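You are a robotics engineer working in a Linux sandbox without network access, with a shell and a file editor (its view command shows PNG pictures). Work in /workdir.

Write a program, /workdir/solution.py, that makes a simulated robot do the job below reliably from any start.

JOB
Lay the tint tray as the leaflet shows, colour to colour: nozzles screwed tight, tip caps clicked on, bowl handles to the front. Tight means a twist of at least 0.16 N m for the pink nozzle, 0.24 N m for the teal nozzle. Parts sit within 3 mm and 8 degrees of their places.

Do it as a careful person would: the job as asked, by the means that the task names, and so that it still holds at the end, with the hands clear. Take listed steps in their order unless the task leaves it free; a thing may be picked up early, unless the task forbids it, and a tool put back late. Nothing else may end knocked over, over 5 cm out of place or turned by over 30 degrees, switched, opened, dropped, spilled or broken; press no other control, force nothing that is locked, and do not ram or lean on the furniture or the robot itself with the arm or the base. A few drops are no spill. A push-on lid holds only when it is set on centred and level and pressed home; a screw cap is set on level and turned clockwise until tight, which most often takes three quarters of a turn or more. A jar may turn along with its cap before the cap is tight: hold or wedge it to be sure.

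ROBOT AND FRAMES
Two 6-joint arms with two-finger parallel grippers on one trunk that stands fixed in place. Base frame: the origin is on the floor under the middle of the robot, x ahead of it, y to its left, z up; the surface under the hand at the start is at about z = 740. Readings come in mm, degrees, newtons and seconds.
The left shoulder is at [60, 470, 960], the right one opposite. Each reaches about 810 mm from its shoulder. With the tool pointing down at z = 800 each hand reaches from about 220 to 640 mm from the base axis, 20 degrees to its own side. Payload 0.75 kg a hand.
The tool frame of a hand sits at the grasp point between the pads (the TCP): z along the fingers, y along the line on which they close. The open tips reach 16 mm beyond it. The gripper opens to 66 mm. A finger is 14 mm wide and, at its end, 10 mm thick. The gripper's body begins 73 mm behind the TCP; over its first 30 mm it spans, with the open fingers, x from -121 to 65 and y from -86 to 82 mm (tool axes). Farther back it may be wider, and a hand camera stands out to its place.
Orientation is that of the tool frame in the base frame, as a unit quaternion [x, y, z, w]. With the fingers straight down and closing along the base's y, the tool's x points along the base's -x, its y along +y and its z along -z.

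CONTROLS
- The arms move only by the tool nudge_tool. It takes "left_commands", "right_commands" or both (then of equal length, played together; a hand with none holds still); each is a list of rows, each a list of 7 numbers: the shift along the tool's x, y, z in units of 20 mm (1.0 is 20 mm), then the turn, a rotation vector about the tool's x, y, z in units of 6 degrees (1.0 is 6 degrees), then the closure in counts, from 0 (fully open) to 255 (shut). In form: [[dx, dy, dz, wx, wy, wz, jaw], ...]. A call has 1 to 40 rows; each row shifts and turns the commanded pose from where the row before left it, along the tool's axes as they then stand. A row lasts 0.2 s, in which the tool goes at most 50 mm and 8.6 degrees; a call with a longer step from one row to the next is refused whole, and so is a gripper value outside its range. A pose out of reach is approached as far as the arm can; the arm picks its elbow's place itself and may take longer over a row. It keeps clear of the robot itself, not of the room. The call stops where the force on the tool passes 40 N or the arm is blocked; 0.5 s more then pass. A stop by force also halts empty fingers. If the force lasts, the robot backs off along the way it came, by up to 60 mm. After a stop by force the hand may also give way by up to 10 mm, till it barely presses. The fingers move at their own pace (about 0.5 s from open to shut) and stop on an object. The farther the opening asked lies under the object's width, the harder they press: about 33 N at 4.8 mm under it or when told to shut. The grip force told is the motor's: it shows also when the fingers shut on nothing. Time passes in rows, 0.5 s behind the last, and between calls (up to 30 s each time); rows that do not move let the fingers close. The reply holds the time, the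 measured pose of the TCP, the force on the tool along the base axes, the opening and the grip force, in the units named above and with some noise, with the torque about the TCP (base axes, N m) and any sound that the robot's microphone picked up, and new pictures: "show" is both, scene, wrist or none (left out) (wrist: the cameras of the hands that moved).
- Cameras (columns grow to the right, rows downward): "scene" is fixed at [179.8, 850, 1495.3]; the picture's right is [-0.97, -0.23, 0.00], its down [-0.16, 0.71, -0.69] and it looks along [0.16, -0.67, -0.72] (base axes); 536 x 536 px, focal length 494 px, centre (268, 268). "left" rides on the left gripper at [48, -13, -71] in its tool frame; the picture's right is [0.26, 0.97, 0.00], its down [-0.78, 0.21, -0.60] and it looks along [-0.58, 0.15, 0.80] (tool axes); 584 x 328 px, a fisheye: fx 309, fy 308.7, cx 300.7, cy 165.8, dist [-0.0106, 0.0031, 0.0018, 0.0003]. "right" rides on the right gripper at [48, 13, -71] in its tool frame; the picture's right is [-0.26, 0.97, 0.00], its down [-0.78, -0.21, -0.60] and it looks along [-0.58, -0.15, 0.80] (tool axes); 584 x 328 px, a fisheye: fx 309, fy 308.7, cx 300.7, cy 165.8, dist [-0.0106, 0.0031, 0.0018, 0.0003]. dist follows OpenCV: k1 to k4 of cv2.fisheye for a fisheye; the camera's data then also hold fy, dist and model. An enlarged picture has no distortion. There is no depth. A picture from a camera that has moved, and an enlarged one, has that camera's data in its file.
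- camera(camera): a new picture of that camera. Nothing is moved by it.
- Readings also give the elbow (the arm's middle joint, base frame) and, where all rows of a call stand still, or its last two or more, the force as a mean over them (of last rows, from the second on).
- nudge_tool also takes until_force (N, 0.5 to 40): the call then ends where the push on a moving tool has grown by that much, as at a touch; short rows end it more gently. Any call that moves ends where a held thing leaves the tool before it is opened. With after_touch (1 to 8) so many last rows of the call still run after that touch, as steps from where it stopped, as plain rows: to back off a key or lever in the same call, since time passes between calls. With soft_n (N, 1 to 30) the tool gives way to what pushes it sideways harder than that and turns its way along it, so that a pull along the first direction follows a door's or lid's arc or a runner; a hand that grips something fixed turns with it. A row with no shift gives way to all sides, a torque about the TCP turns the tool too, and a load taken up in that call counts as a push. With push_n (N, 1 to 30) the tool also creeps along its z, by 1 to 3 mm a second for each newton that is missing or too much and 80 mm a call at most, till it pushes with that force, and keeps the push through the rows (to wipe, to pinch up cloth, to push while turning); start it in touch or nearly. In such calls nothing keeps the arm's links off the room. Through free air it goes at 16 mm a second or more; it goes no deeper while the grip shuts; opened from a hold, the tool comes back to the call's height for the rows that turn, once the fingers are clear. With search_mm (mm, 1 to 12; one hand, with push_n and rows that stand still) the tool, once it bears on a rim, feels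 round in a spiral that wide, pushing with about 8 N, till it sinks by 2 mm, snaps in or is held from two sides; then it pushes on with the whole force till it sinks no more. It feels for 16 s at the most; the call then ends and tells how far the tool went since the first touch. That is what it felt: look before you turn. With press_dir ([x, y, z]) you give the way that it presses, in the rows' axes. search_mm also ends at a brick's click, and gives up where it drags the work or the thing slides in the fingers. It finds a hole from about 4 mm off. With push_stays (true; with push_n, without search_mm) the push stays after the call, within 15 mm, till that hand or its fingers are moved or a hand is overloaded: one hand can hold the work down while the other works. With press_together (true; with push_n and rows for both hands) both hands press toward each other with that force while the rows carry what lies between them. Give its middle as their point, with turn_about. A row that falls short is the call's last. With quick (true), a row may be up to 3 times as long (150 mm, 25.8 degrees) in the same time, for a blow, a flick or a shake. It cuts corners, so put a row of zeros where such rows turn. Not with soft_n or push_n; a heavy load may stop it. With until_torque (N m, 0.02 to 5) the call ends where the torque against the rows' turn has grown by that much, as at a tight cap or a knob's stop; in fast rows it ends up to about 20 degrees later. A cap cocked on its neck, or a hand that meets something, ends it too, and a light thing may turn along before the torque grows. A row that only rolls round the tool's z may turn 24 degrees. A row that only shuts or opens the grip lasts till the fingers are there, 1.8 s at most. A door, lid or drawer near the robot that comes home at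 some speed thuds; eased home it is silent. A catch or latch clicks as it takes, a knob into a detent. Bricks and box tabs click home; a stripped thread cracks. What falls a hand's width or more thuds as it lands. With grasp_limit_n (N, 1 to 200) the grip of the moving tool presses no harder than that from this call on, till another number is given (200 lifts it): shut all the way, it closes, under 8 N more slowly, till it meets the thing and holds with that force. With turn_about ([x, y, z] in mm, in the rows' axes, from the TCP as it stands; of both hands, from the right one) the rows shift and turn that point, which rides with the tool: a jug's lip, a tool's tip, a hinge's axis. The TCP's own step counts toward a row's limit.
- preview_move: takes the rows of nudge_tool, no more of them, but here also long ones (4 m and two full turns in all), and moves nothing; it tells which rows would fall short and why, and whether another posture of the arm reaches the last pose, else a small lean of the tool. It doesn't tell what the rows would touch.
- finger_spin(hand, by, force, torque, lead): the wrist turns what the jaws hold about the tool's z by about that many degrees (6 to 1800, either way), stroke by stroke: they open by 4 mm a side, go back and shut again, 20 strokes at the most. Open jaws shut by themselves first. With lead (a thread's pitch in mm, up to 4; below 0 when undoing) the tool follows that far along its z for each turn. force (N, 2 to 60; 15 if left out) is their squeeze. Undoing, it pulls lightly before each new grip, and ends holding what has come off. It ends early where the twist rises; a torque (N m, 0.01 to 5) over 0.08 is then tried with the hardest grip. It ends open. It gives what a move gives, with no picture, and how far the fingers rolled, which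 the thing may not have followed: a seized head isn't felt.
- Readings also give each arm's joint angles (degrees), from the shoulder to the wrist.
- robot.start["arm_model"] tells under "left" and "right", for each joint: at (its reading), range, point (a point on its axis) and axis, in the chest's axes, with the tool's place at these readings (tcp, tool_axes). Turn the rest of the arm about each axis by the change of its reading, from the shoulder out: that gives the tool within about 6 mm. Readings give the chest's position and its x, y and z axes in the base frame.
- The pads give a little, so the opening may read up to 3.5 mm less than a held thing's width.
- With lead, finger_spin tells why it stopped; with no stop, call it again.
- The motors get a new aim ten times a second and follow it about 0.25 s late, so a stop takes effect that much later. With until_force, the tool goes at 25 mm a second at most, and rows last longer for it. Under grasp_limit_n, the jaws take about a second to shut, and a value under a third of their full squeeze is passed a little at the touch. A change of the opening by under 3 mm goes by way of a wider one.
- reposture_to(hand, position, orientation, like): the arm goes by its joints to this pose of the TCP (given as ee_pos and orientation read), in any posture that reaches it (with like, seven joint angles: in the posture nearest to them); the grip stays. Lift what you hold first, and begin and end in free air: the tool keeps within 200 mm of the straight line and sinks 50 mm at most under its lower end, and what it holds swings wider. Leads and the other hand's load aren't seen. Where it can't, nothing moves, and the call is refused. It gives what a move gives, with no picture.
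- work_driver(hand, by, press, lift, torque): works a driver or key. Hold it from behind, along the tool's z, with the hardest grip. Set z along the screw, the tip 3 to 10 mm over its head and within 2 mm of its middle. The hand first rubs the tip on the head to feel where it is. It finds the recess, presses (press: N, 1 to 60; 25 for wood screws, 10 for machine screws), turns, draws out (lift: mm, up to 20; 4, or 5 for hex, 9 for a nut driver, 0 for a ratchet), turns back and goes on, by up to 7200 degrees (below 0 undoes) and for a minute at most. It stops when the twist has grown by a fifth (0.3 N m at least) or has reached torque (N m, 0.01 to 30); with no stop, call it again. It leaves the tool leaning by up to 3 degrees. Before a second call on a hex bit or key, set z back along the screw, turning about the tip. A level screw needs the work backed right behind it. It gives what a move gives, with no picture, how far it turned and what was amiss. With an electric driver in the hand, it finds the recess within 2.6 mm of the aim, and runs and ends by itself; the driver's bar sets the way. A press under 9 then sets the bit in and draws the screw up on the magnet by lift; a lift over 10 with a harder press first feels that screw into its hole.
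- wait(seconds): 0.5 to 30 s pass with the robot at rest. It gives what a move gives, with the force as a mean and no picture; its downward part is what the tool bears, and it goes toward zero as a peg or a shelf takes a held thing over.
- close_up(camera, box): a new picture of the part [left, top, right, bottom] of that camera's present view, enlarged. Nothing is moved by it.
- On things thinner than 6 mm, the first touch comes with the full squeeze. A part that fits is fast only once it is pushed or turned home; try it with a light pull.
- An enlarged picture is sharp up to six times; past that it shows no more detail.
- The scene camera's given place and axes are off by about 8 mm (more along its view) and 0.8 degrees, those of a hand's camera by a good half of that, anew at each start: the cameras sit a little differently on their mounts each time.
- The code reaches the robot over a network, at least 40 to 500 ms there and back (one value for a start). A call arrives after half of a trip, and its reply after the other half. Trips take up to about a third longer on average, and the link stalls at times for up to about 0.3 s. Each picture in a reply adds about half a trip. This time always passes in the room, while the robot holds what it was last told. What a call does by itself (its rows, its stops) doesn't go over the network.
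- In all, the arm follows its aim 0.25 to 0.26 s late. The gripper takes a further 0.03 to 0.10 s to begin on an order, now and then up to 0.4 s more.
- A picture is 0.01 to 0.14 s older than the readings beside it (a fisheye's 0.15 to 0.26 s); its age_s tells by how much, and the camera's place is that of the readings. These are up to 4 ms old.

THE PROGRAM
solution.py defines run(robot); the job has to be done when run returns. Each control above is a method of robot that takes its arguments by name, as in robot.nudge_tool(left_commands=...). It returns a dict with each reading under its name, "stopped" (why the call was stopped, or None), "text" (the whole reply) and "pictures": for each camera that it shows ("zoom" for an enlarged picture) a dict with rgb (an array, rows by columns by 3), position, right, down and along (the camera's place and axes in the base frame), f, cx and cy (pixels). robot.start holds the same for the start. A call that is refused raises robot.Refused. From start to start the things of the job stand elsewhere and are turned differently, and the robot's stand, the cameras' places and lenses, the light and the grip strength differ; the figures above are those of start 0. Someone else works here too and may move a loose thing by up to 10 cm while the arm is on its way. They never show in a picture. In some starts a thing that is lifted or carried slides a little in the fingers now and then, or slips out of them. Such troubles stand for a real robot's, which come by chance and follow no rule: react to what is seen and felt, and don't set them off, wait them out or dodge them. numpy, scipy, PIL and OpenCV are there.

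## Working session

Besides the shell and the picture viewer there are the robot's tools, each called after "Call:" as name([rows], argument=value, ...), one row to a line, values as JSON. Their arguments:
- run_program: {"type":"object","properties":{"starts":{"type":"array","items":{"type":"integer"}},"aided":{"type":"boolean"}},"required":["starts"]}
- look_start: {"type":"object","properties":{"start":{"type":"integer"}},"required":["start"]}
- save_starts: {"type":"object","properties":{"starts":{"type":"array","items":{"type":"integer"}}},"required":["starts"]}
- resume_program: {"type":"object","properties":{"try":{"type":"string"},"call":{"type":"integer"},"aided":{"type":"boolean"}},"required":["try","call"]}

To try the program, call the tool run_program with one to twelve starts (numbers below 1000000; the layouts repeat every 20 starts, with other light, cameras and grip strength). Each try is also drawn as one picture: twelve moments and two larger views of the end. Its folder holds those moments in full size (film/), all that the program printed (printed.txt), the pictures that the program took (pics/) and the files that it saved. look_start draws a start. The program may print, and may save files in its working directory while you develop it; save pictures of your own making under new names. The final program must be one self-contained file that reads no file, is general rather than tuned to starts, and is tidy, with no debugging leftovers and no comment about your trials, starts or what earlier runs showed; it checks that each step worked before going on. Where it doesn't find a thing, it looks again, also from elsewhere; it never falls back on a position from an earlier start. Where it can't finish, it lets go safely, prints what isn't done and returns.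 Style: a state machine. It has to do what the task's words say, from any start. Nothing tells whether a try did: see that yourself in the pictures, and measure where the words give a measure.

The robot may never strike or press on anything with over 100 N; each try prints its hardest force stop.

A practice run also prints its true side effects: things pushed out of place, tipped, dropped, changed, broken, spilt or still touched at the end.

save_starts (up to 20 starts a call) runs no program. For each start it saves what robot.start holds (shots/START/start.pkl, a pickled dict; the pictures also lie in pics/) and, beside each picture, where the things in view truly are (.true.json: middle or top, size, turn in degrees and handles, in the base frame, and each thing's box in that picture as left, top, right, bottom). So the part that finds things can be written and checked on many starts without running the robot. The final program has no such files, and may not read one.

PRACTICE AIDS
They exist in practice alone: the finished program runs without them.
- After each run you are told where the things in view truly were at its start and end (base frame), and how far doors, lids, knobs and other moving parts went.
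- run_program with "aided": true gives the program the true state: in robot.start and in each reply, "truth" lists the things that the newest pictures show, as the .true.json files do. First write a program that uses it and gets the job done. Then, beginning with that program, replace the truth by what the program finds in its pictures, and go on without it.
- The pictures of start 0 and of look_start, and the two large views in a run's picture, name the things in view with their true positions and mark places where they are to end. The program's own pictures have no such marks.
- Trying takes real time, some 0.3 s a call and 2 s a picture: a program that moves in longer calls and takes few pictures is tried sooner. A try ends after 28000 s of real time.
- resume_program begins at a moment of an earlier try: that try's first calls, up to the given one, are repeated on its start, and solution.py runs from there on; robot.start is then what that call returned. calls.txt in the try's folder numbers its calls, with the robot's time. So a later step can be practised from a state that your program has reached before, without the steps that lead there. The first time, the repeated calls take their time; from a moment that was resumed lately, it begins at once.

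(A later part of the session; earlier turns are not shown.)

```bash
cd /workdir && ls -la . src exp runs && wc -l src/*.py exp/*.py && cat src/a_geom.py
```

```text
.:
total 536
drwxr-xr-x  8 agent agent   4096 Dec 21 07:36 .
drwxr-xr-x 22 root  root    4096 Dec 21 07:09 ..
-rw-r--r--  1 agent agent   1287 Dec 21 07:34 dev.py
drwxr-xr-x  2 agent agent   4096 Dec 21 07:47 exp
-rw-r--r--  1 agent agent   1906 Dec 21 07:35 f1.py
-rw-r--r--  1 agent agent    529 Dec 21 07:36 f2.py
-rw-r--r--  1 agent agent   1860 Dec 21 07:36 f3.py
-rw-r--r--  1 agent agent   5171 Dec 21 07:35 fit0.py
-rw-r--r--  1 agent agent    394 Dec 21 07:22 mont.py
-rw-r--r--  1 agent agent 448128 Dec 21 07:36 obs1.pkl
drwxr-xr-x  2 agent agent   4096 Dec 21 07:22 pics
drwxr-xr-x 11 agent agent   4096 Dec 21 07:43 runs
drwxr-xr-x 22 agent agent   4096 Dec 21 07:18 shots
-rw-r--r--  1 agent agent  30945 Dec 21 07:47 solution.py
drwxr-xr-x  2 agent agent   4096 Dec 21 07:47 src
drwxr-xr-x  3 agent agent   4096 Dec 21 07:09 start0
-rw-r--r--  1 agent agent   1031 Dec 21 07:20 tab.py

exp:
total 36
drwxr-xr-x 2 agent agent 4096 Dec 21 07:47 .
drwxr-xr-x 8 agent agent 4096 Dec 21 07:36 ..
-rw-r--r-- 1 agent agent  353 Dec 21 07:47 common.py
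-rw-r--r-- 1 agent agent 1084 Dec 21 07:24 e1.py
-rw-r--r-- 1 agent agent 1730 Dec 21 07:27 e2.py
-rw-r--r-- 1 agent agent  578 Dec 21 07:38 e3.py
-rw-r--r-- 1 agent agent 2156 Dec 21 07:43 e4.py
-rw-r--r-- 1 agent agent 4591 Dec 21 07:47 e5.py

runs:
total 44
drwxr-xr-x 11 agent agent 4096 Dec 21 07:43 .
drwxr-xr-x  8 agent agent 4096 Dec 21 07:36 ..
drwxr-xr-x  3 agent agent 4096 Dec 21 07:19 002_start1
drwxr-xr-x  4 agent agent 4096 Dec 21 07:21 003_start7
drwxr-xr-x  4 agent agent 4096 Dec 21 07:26 004_start0
drwxr-xr-x  4 agent agent 4096 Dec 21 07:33 005_start14
drwxr-xr-x  4 agent agent 4096 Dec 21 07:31 005_start2
drwxr-xr-x  4 agent agent 4096 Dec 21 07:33 005_start3
drwxr-xr-x  4 agent agent 4096 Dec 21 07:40 006_start0
drwxr-xr-x  4 agent agent 4096 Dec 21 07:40 006_start23
drwxr-xr-x  4 agent agent 4096 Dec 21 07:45 007_start2

src:
total 52
drwxr-xr-x 2 agent agent  4096 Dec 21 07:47 .
drwxr-xr-x 8 agent agent  4096 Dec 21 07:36 ..
-rw-r--r-- 1 agent agent  4677 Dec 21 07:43 a_geom.py
-rw-r--r-- 1 agent agent 11268 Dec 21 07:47 b_view.py
-rw-r--r-- 1 agent agent  4307 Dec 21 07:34 base0.py
-rw-r--r-- 1 agent agent  1215 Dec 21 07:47 c_shapes0.py
-rw-r--r-- 1 agent agent  8841 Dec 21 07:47 d_arm.py
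  154 src/a_geom.py
  240 src/b_view.py
   83 src/base0.py
   23 src/c_shapes0.py
  184 src/d_arm.py
    7 exp/common.py
   18 exp/e1.py
   31 exp/e2.py
   12 exp/e3.py
   39 exp/e4.py
   72 exp/e5.py
  863 total
"""Lays the tint tray: bottles, nozzles, tip caps, tubes, brushes and bowls, in the leaflet's order.

Units are mm, degrees and newtons; poses are 4 x 4 matrices in the base frame.
"""
import cv2
import numpy as np
from scipy.ndimage import gaussian_filter1d
from scipy.optimize import least_squares
from scipy.spatial.transform import Rotation

# ---------------------------------------------------------------- geometry

UP = np.array([0.0, 0.0, 1.0])


def norm(v):
    return float(np.linalg.norm(v))


def unit(v):
    return np.asarray(v, float) / max(norm(v), 1e-9)


def wrap(angle):
    return (angle + 180.0) % 360.0 - 180.0


def angle_between(a, b):
    return float(np.degrees(np.arccos(np.clip(unit(a) @ unit(b), -1.0, 1.0))))


def frame(rotation=None, place=(0, 0, 0)):
    pose = np.eye(4)
    if rotation is not None:
        pose[:3, :3] = rotation
    pose[:3, 3] = place
    return pose


def shift(x=0.0, y=0.0, z=0.0):
    return frame(None, (x, y, z))


def turn(x=0.0, y=0.0, z=0.0):
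    """The pose of a turn, given as a rotation vector."""
    return frame(cv2.Rodrigues(np.radians([float(x), float(y), float(z)]))[0])


def turn_of(pose):
    return np.degrees(Rotation.from_matrix(pose[:3, :3]).as_rotvec())


def invert(pose):
    return frame(pose[:3, :3].T, -pose[:3, :3].T @ pose[:3, 3])


def carry(pose, points):
    return np.asarray(points, float) @ pose[:3, :3].T + pose[:3, 3]


def step(x):
    """The pose of three shifts and three turns."""
    return shift(*x[:3]) @ turn(*x[3:6])


def step_of(pose):
    return np.r_[pose[:3, 3], turn_of(pose)]


def blend(a, b, t):
    return a @ step(step_of(invert(a) @ b) * t)


def heading(v):
    return float(np.degrees(np.arctan2(v[1], v[0])))


def squared_up(rotation):
    u, _, vt = np.linalg.svd(rotation)
    return u @ vt


# ---------------------------------------------------------------- the arms' kinematics

SHOULDER = {"left": np.array([60.0, 470.0, 960.0]), "right": np.array([60.0, -470.0, 960.0])}
UPPER_ARM = np.array([59.55, 0.0, 300.0])
FOREARM = 300.0
HAND = 199.7
JOINT_LOW = np.array([-150.0, -95.0, 20.0, -160.0, 12.0, -168.0])
JOINT_HIGH = np.array([150.0, 68.0, 160.0, 160.0, 120.0, 168.0])


def _about_z(angle):
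    c, s = np.cos(np.radians(angle)), np.sin(np.radians(angle))
    return np.array([[c, -s, 0.0], [s, c, 0.0], [0.0, 0.0, 1.0]])


def _about_y(angle):
    c, s = np.cos(np.radians(angle)), np.sin(np.radians(angle))
    return np.array([[c, 0.0, s], [0.0, 1.0, 0.0], [-s, 0.0, c]])


def links(side, q):
    """The elbow, the wrist and the tool's pose at the joint angles q."""
    waist = _about_z(q[0])
    elbow = SHOULDER[side] + waist @ _about_y(q[1]) @ UPPER_ARM
    forearm = waist @ _about_y(q[1] + q[2])
    wrist = elbow + FOREARM * forearm[:, 2]
    tool = forearm @ _about_z(-q[3]) @ _about_y(q[4]) @ _about_z(-q[5])
    return elbow, wrist, frame(tool, wrist + HAND * tool[:, 2])


def forward(side, q):
    return links(side, q)[2]


def backward(side, pose):
    """The joint angles, elbow up, that give this pose of the tool; None beyond the arm's reach."""
    w = pose[:3, 3] - HAND * pose[:3, 2] - SHOULDER[side]
    upper = norm(UPPER_ARM)
    crook = np.arctan2(UPPER_ARM[0], UPPER_ARM[2])
    cosine = (w @ w - upper ** 2 - FOREARM ** 2) / (2 * upper * FOREARM)
    if abs(cosine) > 1:
        return None
    bend = np.arccos(cosine)
    lean = np.arctan2(np.hypot(w[0], w[1]), w[2]) - np.arctan2(FOREARM * np.sin(bend), upper + FOREARM * cosine)
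    q0, q1, q2 = np.degrees([np.arctan2(w[1], w[0]), lean - crook, bend + crook])
    m = (_about_z(q0) @ _about_y(q1 + q2)).T @ pose[:3, :3]
    hand = [-np.arctan2(m[1, 2], m[0, 2]), np.arccos(np.clip(m[2, 2], -1, 1)), -np.arctan2(m[2, 1], -m[2, 0])]
    return np.r_[q0, q1, q2, np.degrees(hand)]


def posture(side, pose):
    """As backward, but only well inside the joints' ranges and away from singular postures."""
    q = backward(side, pose)
    return q if q is not None and (q > JOINT_LOW).all() and (q < JOINT_HIGH).all() else None


def jacobian(side, q):
    """The tool's shift (mm) and turn (degrees), in base axes, for one degree of each joint."""
    pose = forward(side, q)
    columns = []
    for change in np.eye(6) * 0.01:
        moved = forward(side, q + change)
        spin = moved[:3, :3] @ pose[:3, :3].T
        columns.append(np.r_[moved[:3, 3] - pose[:3, 3], np.degrees([spin[2, 1], spin[0, 2], spin[1, 0]])] / 0.01)
    return np.array(columns).T


def pointing(place, yaw, lean=0.0):
    """The tool pointing down, leaning by `lean` toward the heading `yaw`, its camera behind."""
    return shift(*place) @ turn(z=yaw) @ turn(y=180.0 - lean)
```

```bash
cd /workdir && cat src/b_view.py src/c_shapes0.py
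```

```text
# ---------------------------------------------------------------- pictures and outlines

PINK, TEAL, WHITE, PLAIN = 1, -1, 2, 0


def camera_pose(picture):
    axes = np.c_[picture["right"], picture["down"], picture["along"]]
    return frame(squared_up(axes), picture["position"])


class View:
    """A picture and the pose of the camera that took it."""

    def __init__(self, picture, pose=None):
        self.given = camera_pose(picture)
        self.pose = self.given if pose is None else pose
        self.focal = np.array([picture["f"], picture.get("fy", picture["f"])], float)
        self.centre = np.array([picture["cx"], picture["cy"]], float)
        self.dist = picture["dist"] if picture.get("model") == "fisheye" else None
        self.rgb = picture["rgb"]
        self.size = np.array(self.rgb.shape[1::-1], float)
        colour = self.rgb.astype(np.float32)
        self.redness = colour[..., 0] - colour[..., 1]
        self.whiteness = np.ascontiguousarray(colour.min(axis=2))
        hue = self.redness / (np.maximum(colour[..., 0], colour[..., 1]) + 12.0)
        self.tint = np.clip((hue - 0.17) / 0.08, 0, 1) - np.clip((-hue - 0.30) / 0.12, 0, 1)
        self.covers = []

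    def pixels(self, local):
        """The pixels of points that are given in the camera's own axes."""
        if self.dist is None:
            return self.centre + self.focal * local[..., :2] / np.maximum(local[..., 2:], 1e-3)
        radius = np.hypot(local[..., 0], local[..., 1]) + 1e-9
        angle = np.arctan2(radius, local[..., 2])
        bent = angle * np.polyval(np.r_[self.dist[::-1], 1.0], angle ** 2)
        return self.centre + self.focal * local[..., :2] * (bent / radius)[..., None]

    def project(self, points):
        return self.pixels(carry(invert(self.pose), points))

    def on_level(self, pixels, height):
        """The points at this height that an undistorted picture shows at these pixels."""
        flat = (np.atleast_2d(pixels) - self.centre) / self.focal
        rays = np.c_[flat, np.ones(len(flat))] @ self.pose[:3, :3].T
        return self.pose[:3, 3] + rays * ((height - self.pose[2, 3]) / np.minimum(rays[:, 2], -1e-3))[:, None]

    def inside(self, pixels, margin=3.0):
        return ((pixels > margin) & (pixels < self.size - margin)).all(axis=-1)

    def box_around(self, points, margin):
        pixels = self.project(points)
        low = np.clip(pixels.min(axis=0) - margin, 0, self.size - 30)
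        high = np.clip(pixels.max(axis=0) + margin, low + 30, self.size)
        return [int(v) for v in np.r_[low, high]]


def sample(image, pixels):
    grid = (pixels - 0.5).astype(np.float32)
    return cv2.remap(image, grid[..., 0], grid[..., 1], cv2.INTER_LINEAR, borderMode=cv2.BORDER_REPLICATE)


def hull(pixels):
    return cv2.convexHull(pixels.astype(np.float32), returnPoints=False).ravel()


def depth_inside(polygon, pixels):
    """How far the pixels lie inside a convex polygon; below zero outside."""
    edge = np.roll(polygon, -1, axis=0) - polygon
    normal = np.c_[edge[:, 1], -edge[:, 0]] / (np.linalg.norm(edge, axis=1)[:, None] + 1e-9)
    return ((polygon * normal).sum(axis=1) - pixels @ normal.T).min(axis=1)


class Patch:
    """A convex piece of a thing as one view shows it, with the rims of its bore, if it has one."""

    def __init__(self, view, pose, piece):
        to_camera = invert(view.pose) @ pose
        local = carry(to_camera, piece.points)
        self.piece = piece
        self.range = norm(local.mean(axis=0))
        self.shown = local[:, 2].min() > 3.0
        self.loops = [self._loop(view, to_camera, points) for points in [piece.points] + piece.bore]

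    @staticmethod
    def _loop(view, to_camera, points):
        pixels = view.pixels(carry(to_camera, points))
        order = hull(pixels)
        return points[order], pixels[order]

    def hides(self, pixels, margin):
        hidden = depth_inside(self.loops[0][1], pixels) > -margin
        if len(self.loops) > 1 and hidden.any():
            hidden &= ~np.all([depth_inside(rim, pixels) > margin for _, rim in self.loops[1:]], axis=0)
        return hidden

    def border(self, spacing):
        """Points along the outline: in the thing's frame, as pixels, and their outward normals."""
        found = []
        for k, (points, pixels) in enumerate(self.loops):
            edge = np.roll(pixels, -1, axis=0) - pixels
            length = np.linalg.norm(edge, axis=1) + 1e-9
            run = np.r_[0.0, np.cumsum(length)]
            count = int(np.clip(run[-1] / spacing, 16, 160))
            at = (np.arange(count) + 0.5) * run[-1] / count
            i = np.searchsorted(run, at) - 1
            t = ((at - run[i]) / length[i])[:, None]
            spot = pixels[i] + edge[i] * t
            normal = np.c_[edge[i, 1], -edge[i, 0]] / length[i, None] * (-1 if k else 1)
            keep = np.ones(count, bool)
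            for m, (_, rim) in enumerate(self.loops):
                if k and m and m != k:
                    keep &= depth_inside(rim, spot) > 1.0
            point = points[i] * (1 - t) + np.roll(points, -1, axis=0)[i] * t
            found.append((point[keep], spot[keep], normal[keep]))
        return [np.concatenate(column) for column in zip(*found)]


def patches(view, pose, pieces):
    return [patch for patch in (Patch(view, pose, piece) for piece in pieces) if patch.shown]


def outline(view, pose, pieces, others=(), spacing=6.0):
    """The visible colour borders of a thing: its points, their pixels, their normals and colours."""
    own = patches(view, pose, pieces)
    found = [(np.zeros((0, 3)), np.zeros((0, 2)), np.zeros((0, 2)), np.zeros(0))]
    for patch in own:
        colour = patch.piece.colour
        if colour == PLAIN or not patch.piece.traced:
            continue
        point, spot, normal = patch.border(spacing)
        keep = view.inside(spot)
        for other in own + list(others):
            if other is patch or not keep.any():
                continue
            if other.piece.colour == colour:
                keep &= ~other.hides(spot + 2.0 * normal, 0.5)
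            if other.range < patch.range:
                keep &= ~other.hides(spot, 2.5)
        for cover in view.covers:
            keep &= depth_inside(cover, spot) < -3.0
        found.append((point[keep], spot[keep], normal[keep], np.full(keep.sum(), colour)))
    return [np.concatenate(column) for column in zip(*found)]


def find_edges(view, spot, normal, colour, reach):
    """How far along each normal the picture's colour border lies, and whether there is one."""
    offsets = np.arange(-reach - 3.0, reach + 4.0)
    pixels = spot[:, None] + normal[:, None] * offsets[None, :, None]
    white = (colour == WHITE)[:, None]
    profile = np.where(white, sample(view.whiteness, pixels), sample(view.redness, pixels) * colour[:, None])
    fall = -gaussian_filter1d(profile, 1.0, axis=1, order=1)[:, 2:-2]
    inner, outer, offsets = profile[:, 1:-5], profile[:, 5:-1], offsets[2:-2]
    peak = (fall[:, 1:-1] >= fall[:, :-2]) & (fall[:, 1:-1] > fall[:, 2:])
    peak &= (inner > 18) & (outer < np.where(white, 0.8 * inner, 0.55 * inner + 4))
    merit = np.where(peak, np.minimum(fall[:, 1:-1], 15) * np.exp(-0.5 * (offsets[1:-1] / (0.8 * reach)) ** 2), 0)
    k, rows = merit.argmax(axis=1) + 1, np.arange(len(spot))
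    before, top, after = fall[rows, k - 1], fall[rows, k], fall[rows, k + 1]
    offset = offsets[k] + 0.5 * (before - after) / np.minimum(before - 2 * top + after, -1e-6)
    return offset, (merit.max(axis=1) > 2) & view.inside(spot + normal * offset[:, None])


class Fit:
    """A thing's pose, fitted to its outline in one or more views.

    `spread` is how far each of the pose's three shifts and three turns, in the axes of `about`,
    is expected to be off; a zero holds it fast.
    """

    def __init__(self, views, pieces, pose, spread, about=None, others=None, reaches=(12, 8, 5, 3, 3)):
        self.views, self.pieces = views, pieces
        self.others = others or [()] * len(views)
        self.about = pose if about is None else about
        self.rest = invert(self.about) @ pose
        self.spread = np.array(spread, float)
        self.x = np.zeros(6)
        self.support, self.count, self.information = 0.0, 0, np.zeros((6, 6))
        for reach in reaches:
            self._round(reach)
        self.pose = self._pose(self.x)

    def _pose(self, x):
        return self.about @ step(x) @ self.rest

    def _round(self, reach):
        errors, slopes, expected = [], [], 0
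        for view, others in zip(self.views, self.others):
            point, spot, normal, colour = outline(view, self._pose(self.x), self.pieces, others)
            expected += len(point)
            if len(point):
                offset, good = find_edges(view, spot, normal, colour, reach)
                point, normal = point[good], normal[good]
                here, *near = [(view.project(carry(self._pose(self.x + change), point)) * normal).sum(axis=1)
                               for change in np.r_[np.zeros((1, 6)), np.eye(6) * 0.01]]
                errors.append(-offset[good])
                slopes.append((np.array(near) - here).T / 0.01)
        if sum(map(len, errors)) < 6:
            self.support, self.count = 0.0, 0
            return
        error, slope = np.concatenate(errors), np.concatenate(slopes)
        prior = 1.0 / np.maximum(self.spread, 1e-4) ** 2
        scale, change = max(0.7, reach / 4.0), np.zeros(6)
        for _ in range(4):
            weight = 0.25 / (scale ** 2 + (error + slope @ change) ** 2)
            self.information = slope.T @ (slope * weight[:, None])
            change = -np.linalg.solve(self.information + np.diag(prior), slope.T @ (weight * error) + prior * self.x)
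        self.x = self.x + change
        self.count = int((np.abs(error + slope @ change) < 1.6).sum())
        self.support = self.count / expected


def match_roughly(view, pose, pieces, reach):
    """The pose that slides, turns and scales a thing's outline onto its colours in the picture."""
    point, spot, normal, colour = outline(view, pose, pieces, spacing=12.0)
    if len(point) < 12:
        return pose
    tint = np.pad(cv2.GaussianBlur(view.tint, (0, 0), 2), 1)
    across, down = (grid.ravel() for grid in np.meshgrid(*[np.arange(-reach, reach + 1, 3)] * 2))

    def tint_at(pixels):
        rows = np.clip(pixels[:, 1:] + down + 1, 0, tint.shape[0] - 1).astype(int)
        return tint[rows, np.clip(pixels[:, :1] + across + 1, 0, tint.shape[1] - 1).astype(int)]

    best, target, middle = -1.0, spot, spot.mean(axis=0)
    for roll in (-6, -3, 0, 3, 6):
        for size in (0.94, 1.0, 1.06):
            moved = middle + (spot - middle) @ turn(z=roll)[:2, :2].T * size
            merit = (colour[:, None] * (tint_at(moved - 3 * normal) - tint_at(moved + 4 * normal))).mean(axis=0)
            k = merit.argmax()
            if merit[k] > best:
                best, target = merit[k], moved + [across[k], down[k]]

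    def placed(x):
        return view.pose @ step(x) @ invert(view.pose) @ pose

    def misses(x):
        return np.r_[(view.project(carry(placed(x), point)) - target).ravel() / 10, x[:3] / 6, x[3:] / 4]

    return placed(least_squares(misses, np.zeros(6)).x)


TABLE = 740.0
class Piece:
    """A convex piece of one colour; `bore` holds the rims of a hole through it."""

    def __init__(self, colour, points, bore=(), traced=True):
        self.colour, self.points, self.bore, self.traced = colour, np.asarray(points, float), list(bore), traced


def ring(radius, z, x=0.0, y=0.0, count=32):
    angle = np.arange(count) * 2 * np.pi / count
    return np.c_[x + radius * np.cos(angle), y + radius * np.sin(angle), np.full(count, z)]


FLOOR = 7.2
#           x, y of the pink one, outer radius, bore, mouth, height
SOCKETS = {"bottle": (62.0, 36.0, 26.9, 23.0, 24.8, 32.2),
           "tube": (66.0, 92.0, 13.4, 9.55, 11.55, 25.3),
           "brush": (60.0, 140.0, 8.9, 4.05, 6.0, 52.0),
           "bowl": (-38.0, 80.0, 41.1, 37.1, 38.85, 18.2)}
TRAY_PIECES = [Piece(colour, np.r_[ring(outer, FLOOR, x, y * colour), ring(outer, top, x, y * colour)],
                     [ring(bore, FLOOR, x, y * colour), ring(bore, top - 3, x, y * colour), ring(mouth, top, x, y * colour)])
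               for x, y, outer, bore, mouth, top in SOCKETS.values() for colour in (PINK, TEAL)]
TRAY_CORNERS = np.array([[x, y, z] for x in (-82, 92) for y in (-150, 150) for z in (FLOOR, 40)])
```

```bash
cd /workdir && cat src/d_arm.py exp/common.py exp/e5.py
```

```text
# ---------------------------------------------------------------- the arms

OPEN = 66.0
#                             waist, shoulder, elbow, forearm, wrist, roll
LAG_RISING = np.array([-0.22, 0.40, -0.45, -0.17, -0.15, -0.2])
LAG_FALLING = np.array([0.20, 2.40, 0.55, 0.20, 0.35, 0.2])
LAG_LIMIT = np.array([0.5, 1.6, 1.0, 0.5, 0.6, 0.5])
EFFORT = np.array([0.5, 1.2, 0.8, 0.4, 0.4, 0.2])


class Trouble(Exception):
    """A step did not work out as it should."""


class Arm:
    """One arm. Poses and joint angles are true ones: the readings plus the calibrated offsets.

    A joint comes to rest a `lag` off its command, which depends on the way it came. The lags are
    learnt from the moves through free air and are added to the commands in advance.
    """

    def __init__(self, robot, side):
        self.robot, self.side = robot, side
        self.lens = View(robot.start["pictures"][side])
        self.offset = np.zeros(6)
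        self.lag = np.array([LAG_RISING, LAG_FALLING])
        self.sightings = []
        self.jaw = 0
        self.read(robot.start)
        self.given_mount = invert(self.reading) @ self.lens.given
        self.mount = self.given_mount
        self.command = self.reading

    def read(self, reply):
        side = self.side
        self.reply = reply
        self.reading = frame(Rotation.from_quat(reply[side + "_orientation"]).as_matrix(), reply[side + "_ee_pos"])
        self.angles = self._angles_of(self.reading)
        self.gap = reply[side + "_finger_gap"]
        self.torque = np.array(reply[side + "_ft_torque"], float)
        if "commanded pose is now the measured" in reply["text"]:
            self.command = self.reading

    def _angles_of(self, reading):
        q = backward(self.side, reading)
        if q is None:
            j, way = self.reply[self.side + "_joint angles"], 1 if self.side == "left" else -1
            q = np.array([-way * j[0], j[1], j[3], way * j[4], j[5], way * j[6]])
        return q

    @property
    def q(self):
        return self.angles + self.offset

    @property
    def pose(self):
        return forward(self.side, self.q)

    def take_over(self):
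        """Gives the arm a command that is known exactly, where it stands."""
        goal = forward(self.side, self.angles - self.lag.mean(axis=0))
        turned = Rotation.from_matrix(goal[:3, :3]).as_quat()
        try:
            reply = self.robot.reposture_to(hand=self.side, position=goal[:3, 3].tolist(), orientation=turned.tolist())
        except self.robot.Refused:
            return
        self.command = goal
        self.read(reply)

    def set_jaw(self, gap):
        self.jaw = int(round(np.clip(255 * (1 - gap / OPEN), 0, 255)))

    def send(self, aims, **options):
        """Plays rows through these commanded joint angles, and stops at the first call that is stopped."""
        rows, poses, pose = [], [], self.command
        for aim in aims:
            goal = forward(self.side, aim)
            way = step_of(invert(pose) @ goal)
            count = int(max(1, np.ceil(norm(way[:3]) / 48), np.ceil(norm(way[3:]) / 8.4)))
            for target in [blend(pose, goal, (i + 1) / count) for i in range(count)]:
                way = step_of(invert(pose) @ target)
                rows.append(np.r_[way[:3] / 20, way[3:] / 6].tolist() + [self.jaw])
                poses.append(target)
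                pose = target
        for first in range(0, len(rows), 40):
            reply = self.robot.nudge_tool(**{self.side + "_commands": rows[first:first + 40]}, **options)
            self.command = poses[first:first + 40][-1]
            self.read(reply)
            if reply["stopped"]:
                raise Trouble("the %s arm was %s" % (self.side, reply["stopped"]))

    def aim(self, q, push):
        """The command for resting at q, leaning into each joint's friction by `push` (-1 to 1)."""
        middle, half = self.lag.mean(axis=0), (self.lag[1] - self.lag[0]) / 2
        return q - self.offset - middle + half * push

    def follow(self, path, free=True, extra=0.0, rest=True):
        """Moves through the joint angles in `path`, one row each; `extra` is added to the commands."""
        path = np.array(path)
        steps = np.diff(np.r_[[self.q], path], axis=0)
        travel, push, aims = np.zeros(6), np.zeros(6), []
        for q, change in zip(path, steps):
            travel = np.where(travel * change >= 0, travel, 0.0) + change
            push = np.clip(push + change / 0.12, -1, 1)
            aims.append(self.aim(q, push) + extra)
        self.send(aims + [aims[-1]] * 2 + ([self.aim(path[-1], 0.0) + extra] if rest else []))
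        if free:
            lag = self.angles - aims[-1]
            for j in np.flatnonzero(np.abs(travel) > 0.8):
                way, usual = (0, LAG_RISING) if travel[j] > 0 else (1, LAG_FALLING)
                self.lag[way, j] += 0.5 * (np.clip(lag[j], usual[j] - LAG_LIMIT[j], usual[j] + LAG_LIMIT[j]) - self.lag[way, j])
            self.lag[1] = np.maximum(self.lag[1], self.lag[0] + 0.2)

    def settle(self, goal, point=(0, 0, 0), across=0.7, along=1.5, tries=8):
        """Works the tool's `point` onto its place at the pose `goal`; returns what is left, in base axes."""
        half, drift = (self.lag[1] - self.lag[0]) / 2, np.zeros(6)
        for attempt in range(tries + 1):
            pose = self.pose
            miss = carry(goal, point) - carry(pose, point)
            twist = turn_of(goal @ invert(pose))
            if attempt == tries or (norm(miss[:2]) < across and abs(miss[2]) < along and norm(twist) < 1.2):
                return miss
            slope = jacobian(self.side, self.q)
            slope[:3] += np.cross(np.radians(slope[3:]).T, pose[:3, :3] @ point).T
            weight = 1 / np.array([across, across, along, 1.0, 1.0, 1.0])
            change = np.linalg.lstsq(np.r_[slope * weight[:, None], np.diag(EFFORT)],
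                                     np.r_[np.r_[miss, twist] * weight, np.zeros(6)], rcond=None)[0]
            before, target = self.q, self.q + change
            push = np.clip(change * 5 / half, -0.95, 0.95)
            self.send([self.aim(target, push) + drift] * 3 + [self.aim(target, 0.0) + drift])
            short = target - self.q
            stuck = (np.abs(self.q - before) < 0.3 * np.abs(change)) & (np.abs(push) > 0.5)
            drift += np.where(stuck, 0.15 * half * np.sign(change), 0.0) + 0.3 * np.clip(short, -0.5, 0.5)

    def camera_at(self, pose):
        """The hand camera's plain view as it would stand at this pose of the tool."""
        self.lens.pose = pose @ self.mount
        return self.lens

    def look(self, points=None, margin=10):
        """An undistorted picture around these points, or of all that the camera sees."""
        lens = self.camera_at(self.pose)
        box = [0, 0, int(lens.size[0]), int(lens.size[1])] if points is None else lens.box_around(points, margin)
        view = View(self.robot.close_up(camera=self.side, box=box)["pictures"]["zoom"])
        view.angles = self.angles = self._angles_of(view.given @ invert(self.given_mount))
        view.pose = self.pose @ self.mount
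        return view


def calibrate(arms, tray):
    """Fits the joints' offsets, the cameras' mounts and the tray's pose to all sightings of the tray."""
    spread = np.r_[np.tile([3, 2, 2, 5, 3, 4, 4, 4, 4, 0.3, 0.3, 0.3], len(arms)), 30, 30, 1.0, 10]

    def tray_at(x):
        return tray @ shift(*x[-4:-1]) @ turn(z=x[-1])

    def misses(x):
        found = [x / spread]
        for k, arm in enumerate(arms):
            mount = arm.given_mount @ step(x[12 * k + 6:12 * k + 12])
            for angles, seen, weight in arm.sightings:
                camera = forward(arm.side, angles + x[12 * k:12 * k + 6]) @ mount
                found.append(weight @ step_of(invert(camera) @ tray_at(x) @ invert(seen)))
        return np.concatenate(found)

    x = least_squares(misses, np.zeros(len(spread)), loss="soft_l1", f_scale=2.0, x_scale=spread).x
    for k, arm in enumerate(arms):
        arm.offset = x[12 * k:12 * k + 6]
        arm.mount = arm.given_mount @ step(x[12 * k + 6:12 * k + 12])
    return tray_at(x), misses(x)[len(x):]


def sight_tray(arm, tray, reach):
    """Looks at the tray and keeps its pose as the hand camera sees it; tells whether it was seen well."""
    view = arm.look(carry(tray, TRAY_CORNERS))
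    rough = match_roughly(view, tray, TRAY_PIECES, reach)
    fit = Fit([view], TRAY_PIECES, rough, [30, 30, 30, 10, 10, 10], about=view.pose, reaches=(14, 10, 7, 4, 3, 3))
    if fit.support < 0.5 or fit.count < 120:
        return False
    doubt = np.linalg.inv(fit.information + 1e-6 * np.eye(6)) + np.diag([0.3] * 3 + [0.06] * 3) ** 2
    arm.sightings.append((view.angles, invert(view.pose) @ fit.pose, np.linalg.cholesky(np.linalg.inv(doubt)).T))
    return True


import pickle, time
np.set_printoptions(precision=2,suppress=True,linewidth=170)
LOG=[]
def keepview(tag,v,**k):
    LOG.append(dict(tag=tag,png=cv2.imencode('.png',v.rgb)[1].tobytes(),pose=v.pose.copy(),given=v.given,f=v.focal[0],c=v.centre,**k))
def dump(): pickle.dump(LOG,open('log.pkl','wb'))
def truth(r): return {t['name']:t for t in r['truth']}
def jpath(arm,q,rate=1.0):
    q0=arm.q;n=1
    while True:
        Q=[q0+(q-q0)*i/n for i in range(n+1)];P=[forward(arm.side,x) for x in Q]
        S=[step_of(invert(a)@b) for a,b in zip(P,P[1:])]
        if max(norm(s[:3]) for s in S)<36*rate and max(norm(s[3:]) for s in S)<7*rate: return Q[1:]
        n+=1
BODY=np.array([[x,y,z] for x in(-121,65) for y in(-86,86) for z in(-73,-140)]+[[0,0,16],[0,0,-230]])
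def safe(arm,q,tray,zmin):
    P=carry(forward(arm.side,q),BODY)
    return P[:,2].min()>zmin and P[:,1].min()>tray[1,3]-385 and P[:,0].max()<tray[0,3]+300 and ((P[:,0]>200)|(P[:,2]>920)).all()
def goto(arm,q,tray):
    ok=lambda Q:all(safe(arm,x,tray,862) for x in Q)
    Q=jpath(arm,q)
    if not ok(Q):
        arm.follow(jpath(arm,HOME[arm.side]));Q=jpath(arm,q)
    arm.follow(Q)
HOME={}
def viewpose(arm,target,dist,yaw,lean,pix=(0,-0.3)):
    R=pointing([0,0,0],yaw,lean);ray=unit(arm.mount[:3,:3]@[pix[0],pix[1],1])
    R[:3,3]=target-R[:3,:3]@(arm.mount[:3,3]+ray*dist);return R
def candidates(arm,target,tray,rng,dist,lean,n,zmin=875,pix=(0,-.3)):
    out=[]
    for i in range(6000):
        q=posture(arm.side,viewpose(arm,target,rng.uniform(*dist),rng.uniform(-180,180),rng.uniform(*lean),pix))
        if q is not None and q[2]>30 and abs(q[3])<110 and safe(arm,q,tray,zmin) and all(safe(arm,HOME[arm.side]+(q-HOME[arm.side])*t,tray,865) for t in np.linspace(.1,.9,7)): out.append(q)
        if len(out)>=n:break
    return out
def spread(qs,n,key):
    if not qs: return []
    K=np.array([key(q) for q in qs]);ch=[0]
    while len(ch)<min(n,len(qs)): ch.append(int(np.min([np.linalg.norm(K-K[c],axis=1) for c in ch],0).argmax()))
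    return sorted([qs[c] for c in ch],key=lambda q:q[5])
def run(robot):
    try: work(robot)
    finally: dump()
def work(robot):
    T=truth(robot.start);tr=T['tint tray'];tray=shift(*tr['centre'][:2],740)@turn(z=tr['yaw']+90)
    L,R=Arm(robot,'left'),Arm(robot,'right');rng=np.random.default_rng(1)
    L.take_over();R.take_over()
    HOME['left']=posture('left',pointing([330,330,1020],0));HOME['right']=posture('right',pointing([300,tray[1,3]-260,1020],0))
    L.follow(jpath(L,HOME['left']));R.follow(jpath(R,HOME['right']))
    for a in(L,R):
        for q in spread(candidates(a,tray[:3,3]+[10,0,20],tray,rng,(260,380),(-25,50),150,900),8,lambda q:q/[20,20,20,30,25,70]):
            goto(a,q,tray);print(a.side,q,a.q-q,sight_tray(a,tray,60))
        goto(a,HOME[a.side],tray)
    tray,res=calibrate([L,R],tray);print(tray[:3,3],turn_of(tray),res.reshape(-1,6).std(0))
    for a in(L,R): print(a.offset,step_of(invert(a.given_mount)@a.mount),a.lag)
    LOG.append(dict(tag='cal',tray=tray,truth=T,mount={a.side:a.mount for a in(L,R)},given={a.side:a.given_mount for a in(L,R)}))
    def shoot(a,name,c,size,dist,n,lean=(-30,65)):
        pts=np.array(c)+np.array([[x,y,z] for x in(-1,1) for y in(-1,1) for z in(-1,1)])*np.array(size)/2
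        for q in spread(candidates(a,np.array(c,float),tray,rng,dist,lean,80),n,lambda q:unit(carry(forward(a.side,q),a.mount[:3,3])-c)):
            goto(a,q,tray);m=a.settle(forward(a.side,q),tries=2);keepview(name,a.look(pts,2),tool=a.pose,side=a.side,gap=a.gap)
    for n,sz,d in(('pink banded bottle',(40,40,114),(230,300)),('teal nozzle',(30,30,50),(190,260)),('pink tip cap',(20,20,20),(190,250)),('pink tint tube',(30,120,20),(200,280))):
        shoot(R,n,T[n]['centre'],sz,d,4)
    shoot(R,'room',[300,tray[1,3]-410,900],(900,900,900),(280,400),2,(0,80))
    for g in(66,40,20,0):
        R.set_jaw(g);R.follow([R.q]*3);keepview('fingers',R.look(carry(R.pose,[[x,y,z] for x in(-10,10) for y in(-45,45) for z in(-30,20)])),tool=R.pose,side='right',gap=R.gap)
    R.set_jaw(66);goto(R,HOME['right'],tray)
    for n,sz,d in(('pink colour brush',(40,190,10),(230,300)),('teal colour bowl',(110,110,50),(220,300))):
        shoot(L,n,T[n]['centre'],sz,d,5)
    shoot(L,'room',[160,250,880],(900,900,900),(250,400),3,(-60,60))
    shoot(L,'room',[700,250,800],(900,900,900),(350,450),2,(-60,60))
    goto(L,HOME['left'],tray)
    for yaw in(0,90,45):
        goto(R,posture('right',pointing([330,-120,1000],yaw)),tray)
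        for lz,lean in((1020,45),):
            q=posture('left',viewpose(L,carry(R.pose,[0,0,-70]),380,-90,lean,(0,-.1)));print(q)
            if q is not None:
                L.follow(jpath(L,q));L.settle(forward('left',q),tries=1)
                keepview('gripper',L.look(carry(R.pose,BODY),0),tool=R.pose,gap=R.gap)
                keepview('gripper',L.look(carry(R.pose,[[x,y,z] for x in(-20,20) for y in(-60,60) for z in(-70,20)]),0),tool=R.pose,gap=R.gap)
```

Call:
run_program(starts=[14], aided=true)

```text
start 14: the program ran to its end; ended at 396 s after 190 calls; force stops 0; side effects: none; picture: runs/008_start14/film.png
truly, at the start (base frame, mm): tint tray middle [420.0, 47.0, 766.0], turned -86.0 degrees; pink colour bowl middle [605.0, 363.0, 766.0], turned 2.0 degrees; pink banded bottle middle [613.0, -236.0, 797.0], turned 27.0 degrees; pink tint tube middle [331.0, -213.0, 750.0], turned 6.0 degrees; pink colour brush middle [577.0, 85.0, 753.0], turned -173.0 degrees; teal colour bowl middle [389.0, 328.0, 766.0], turned 27.0 degrees; teal banded bottle middle [611.0, -146.0, 797.0], turned -145.0 degrees; teal tint tube middle [410.0, -242.0, 750.0], turned -1.0 degrees; teal colour brush middle [634.0, 61.0, 753.0], turned -173.0 degrees; pink nozzle middle [570.0, -78.0, 765.0], turned -77.0 degrees; pink tip cap middle [450.0, -154.0, 749.0], turned -121.0 degrees; teal nozzle middle [543.0, -227.0, 765.0], turned -43.0 degrees; teal tip cap middle [534.0, -157.0, 749.0], turned -49.0 degrees; brush rest middle [606.0, 73.0, 745.0], turned -84.0 degrees; conditioner bottle middle [520.0, -659.0, 997.0], turned -79.0 degrees
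truly, at the end (base frame, mm): tint tray middle [420.0, 47.0, 766.0], turned -86.0 degrees; pink colour bowl middle [605.0, 363.0, 766.0], turned 2.0 degrees; pink banded bottle middle [613.0, -236.0, 797.0], turned 27.0 degrees; pink tint tube middle [331.0, -213.0, 750.0], turned 6.0 degrees; pink colour brush middle [577.0, 85.0, 753.0], turned -173.0 degrees; teal colour bowl middle [389.0, 328.0, 766.0], turned 27.0 degrees; teal banded bottle middle [611.0, -146.0, 797.0], turned -145.0 degrees; teal tint tube middle [410.0, -242.0, 750.0], turned -1.0 degrees; teal colour brush middle [634.0, 61.0, 753.0], turned -173.0 degrees; pink nozzle middle [570.0, -78.0, 765.0], turned -77.0 degrees; pink tip cap middle [450.0, -154.0, 749.0], turned -121.0 degrees; teal nozzle middle [543.0, -227.0, 765.0], turned -43.0 degrees; teal tip cap middle [534.0, -157.0, 749.0], turned -49.0 degrees; brush rest middle [606.0, 73.0, 745.0], turned -84.0 degrees
truly, parts that move: pink mailer right inner wall turns from 90 (shut) to 0 (open) degrees: -0 at the start, -0 to -0 on the way, -0 at the end; pink mailer right wall top turns from 90 (shut) to 0 (open) degrees: -0 at the start, -0 to -0 on the way, -0 at the end; pink mailer right lid wing turns from 90 (shut) to 0 (open) degrees: 0 at the start, 0 to 0 on the way, 0 at the end
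left [ -50.23   32.51   55.24   -7.66   80.28 -147.1 ] [-0.04 -0.21  0.42 -0.02 -0.36  0.05] True
left [ -12.7    57.36   31.49   37.17  106.32 -108.71] [ 0.02  0.29  0.23 -0.43 -0.11 -0.13] True
left [ -10.83    3.24  119.9    46.92   55.66 -101.91] [-0.47  0.15  0.24 -0.07 -0.55  0.19] True
left [-44.95  14.39  95.97   6.18  54.99 -21.99] [-0.07 -0.59  0.26  0.14 -0.14 -0.11] True
left [-60.85 -11.79 143.87 -52.06  13.64  64.  ] [ 0.09 -0.56  0.1   1.71  0.07 -1.49] True
left [-69.9   48.29  36.1  -20.53  97.45  93.91] [-0.23  0.08 -0.37  0.01  0.32  0.3 ] True
left [-87.51  12.53 113.94 -51.98  54.43 107.14] [-0.06  0.54 -0.12 -0.08 -0.06  0.5 ] True
left [-43.39  15.86  74.18   6.67  66.57 163.59] [ 0.13  0.3   0.04  0.16 -0.07 -0.04] True
right [  47.64   48.76   34.25  -13.71   80.81 -139.38] [ 0.01  0.96 -1.56 -0.17  0.85  0.01] True
right [ 84.49  44.32  51.34  34.53  83.51 -90.55] [ 0.07  0.62  0.16 -0.2  -0.12 -0.06] True
right [ 71.68   1.59 127.61  54.29  22.62 -74.5 ] [-0.24 -0.94  0.23  0.19 -0.58 -0.04] True
right [55.94 25.31 79.44  0.52 58.06 -1.7 ] [ 0.13 -0.36  0.73 -0.11 -0.06 -0.01] True
right [ 44.94   4.33 121.92 -36.18  22.64  51.91] [-0.08  0.12 -0.38 -0.42  0.04  0.73] True
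right [ 28.45  43.84  42.73 -26.57  92.91  88.15] [-0.26 -0.57  1.16  0.09 -0.49  0.33] True
right [ 24.34  22.48  96.74 -46.33  57.1   97.45] [ 0.09  0.2   0.32  0.28 -0.56 -0.05] True
right [ 56.16  31.73  59.09   7.15  65.53 162.62] [-0.02  0.01 -0.03 -0.05  0.14 -0.35] True
[418.45  46.88 740.03] [0.   0.   4.03] [0.74 0.89 1.14 0.85 0.58 0.79]
[ 0.24  0.1  -0.2   0.59  0.99  0.41] [-5.16 -2.88  1.07  0.55  0.08  0.08] [[-0.19  0.34 -0.08 -0.33 -0.19 -0.09]
 [ 0.05  1.73  0.84  0.29  0.15  0.17]]
[ 2.25  0.44 -0.7   5.49  0.12 -1.06] [ 0.27  2.09 -4.71  0.41 -0.27 -0.18] [[-0.14  0.07  0.22 -0.15 -0.38 -0.04]
 [ 0.11  2.01  1.09  0.18  0.04  0.26]]
[-34.53 -12.23  95.84  37.94  71.36 -59.78]
[-35.2  -12.83  97.47  37.91  70.14 -59.89]
[-35.13 -12.59  96.98  37.88  70.37 -59.79]
```

```bash
cd /workdir && cat > lg.py <<'E'
import pickle,cv2,numpy as np,sys
def load(run):
    L=pickle.load(open(f'/workdir/runs/{run}/log.pkl','rb'))
    for e in L:
        if 'png' in e: e['rgb']=cv2.imdecode(np.frombuffer(e['png'],np.uint8),1)
    return L
def mont(ims,out,n=3,size=None,labels=None):
    ims=[i if size is None else cv2.resize(i,(size,int(size*i.shape[0]/i.shape[1])),interpolation=cv2.INTER_AREA) for i in ims]
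    h=max(i.shape[0] for i in ims);w=max(i.shape[1] for i in ims)
    M=np.zeros((h*((len(ims)+n-1)//n),w*n,3),np.uint8)
    for k,i in enumerate(ims):
        i=i.copy()
        if labels: cv2.putText(i,str(labels[k]),(4,16),0,0.5,(255,255,0),1)
        M[k//n*h:k//n*h+i.shape[0],k%n*w:k%n*w+i.shape[1]]=i
    cv2.imwrite(out,M[...,::-1])
E
python -c "
from lg import *
L=load('008_start14')
print([(i,e['tag']) for i,e in enumerate(L)])
V=[(i,e) for i,e in enumerate(L) if 'rgb' in e]
for k in range(0,len(V),12): mont([e['rgb'] for i,e in V[k:k+12]],f'pics/m{k//12}.png',4,440,[f'{i} {e[\"tag\"]}' for i,e in V[k:k+12]])
"
```

```text
[(0, 'cal'), (1, 'pink banded bottle'), (2, 'pink banded bottle'), (3, 'pink banded bottle'), (4, 'pink banded bottle'), (5, 'teal nozzle'), (6, 'teal nozzle'), (7, 'teal nozzle'), (8, 'teal nozzle'), (9, 'pink tip cap'), (10, 'pink tip cap'), (11, 'pink tip cap'), (12, 'pink tip cap'), (13, 'pink tint tube'), (14, 'pink tint tube'), (15, 'pink tint tube'), (16, 'pink tint tube'), (17, 'room'), (18, 'room'), (19, 'fingers'), (20, 'fingers'), (21, 'fingers'), (22, 'fingers'), (23, 'pink colour brush'), (24, 'pink colour brush'), (25, 'pink colour brush'), (26, 'pink colour brush'), (27, 'pink colour brush'), (28, 'teal colour bowl'), (29, 'teal colour bowl'), (30, 'teal colour bowl'), (31, 'teal colour bowl'), (32, 'teal colour bowl'), (33, 'room'), (34, 'room'), (35, 'room'), (36, 'room'), (37, 'room'), (38, 'gripper'), (39, 'gripper'), (40, 'gripper'), (41, 'gripper'), (42, 'gripper'), (43, 'gripper')]
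```

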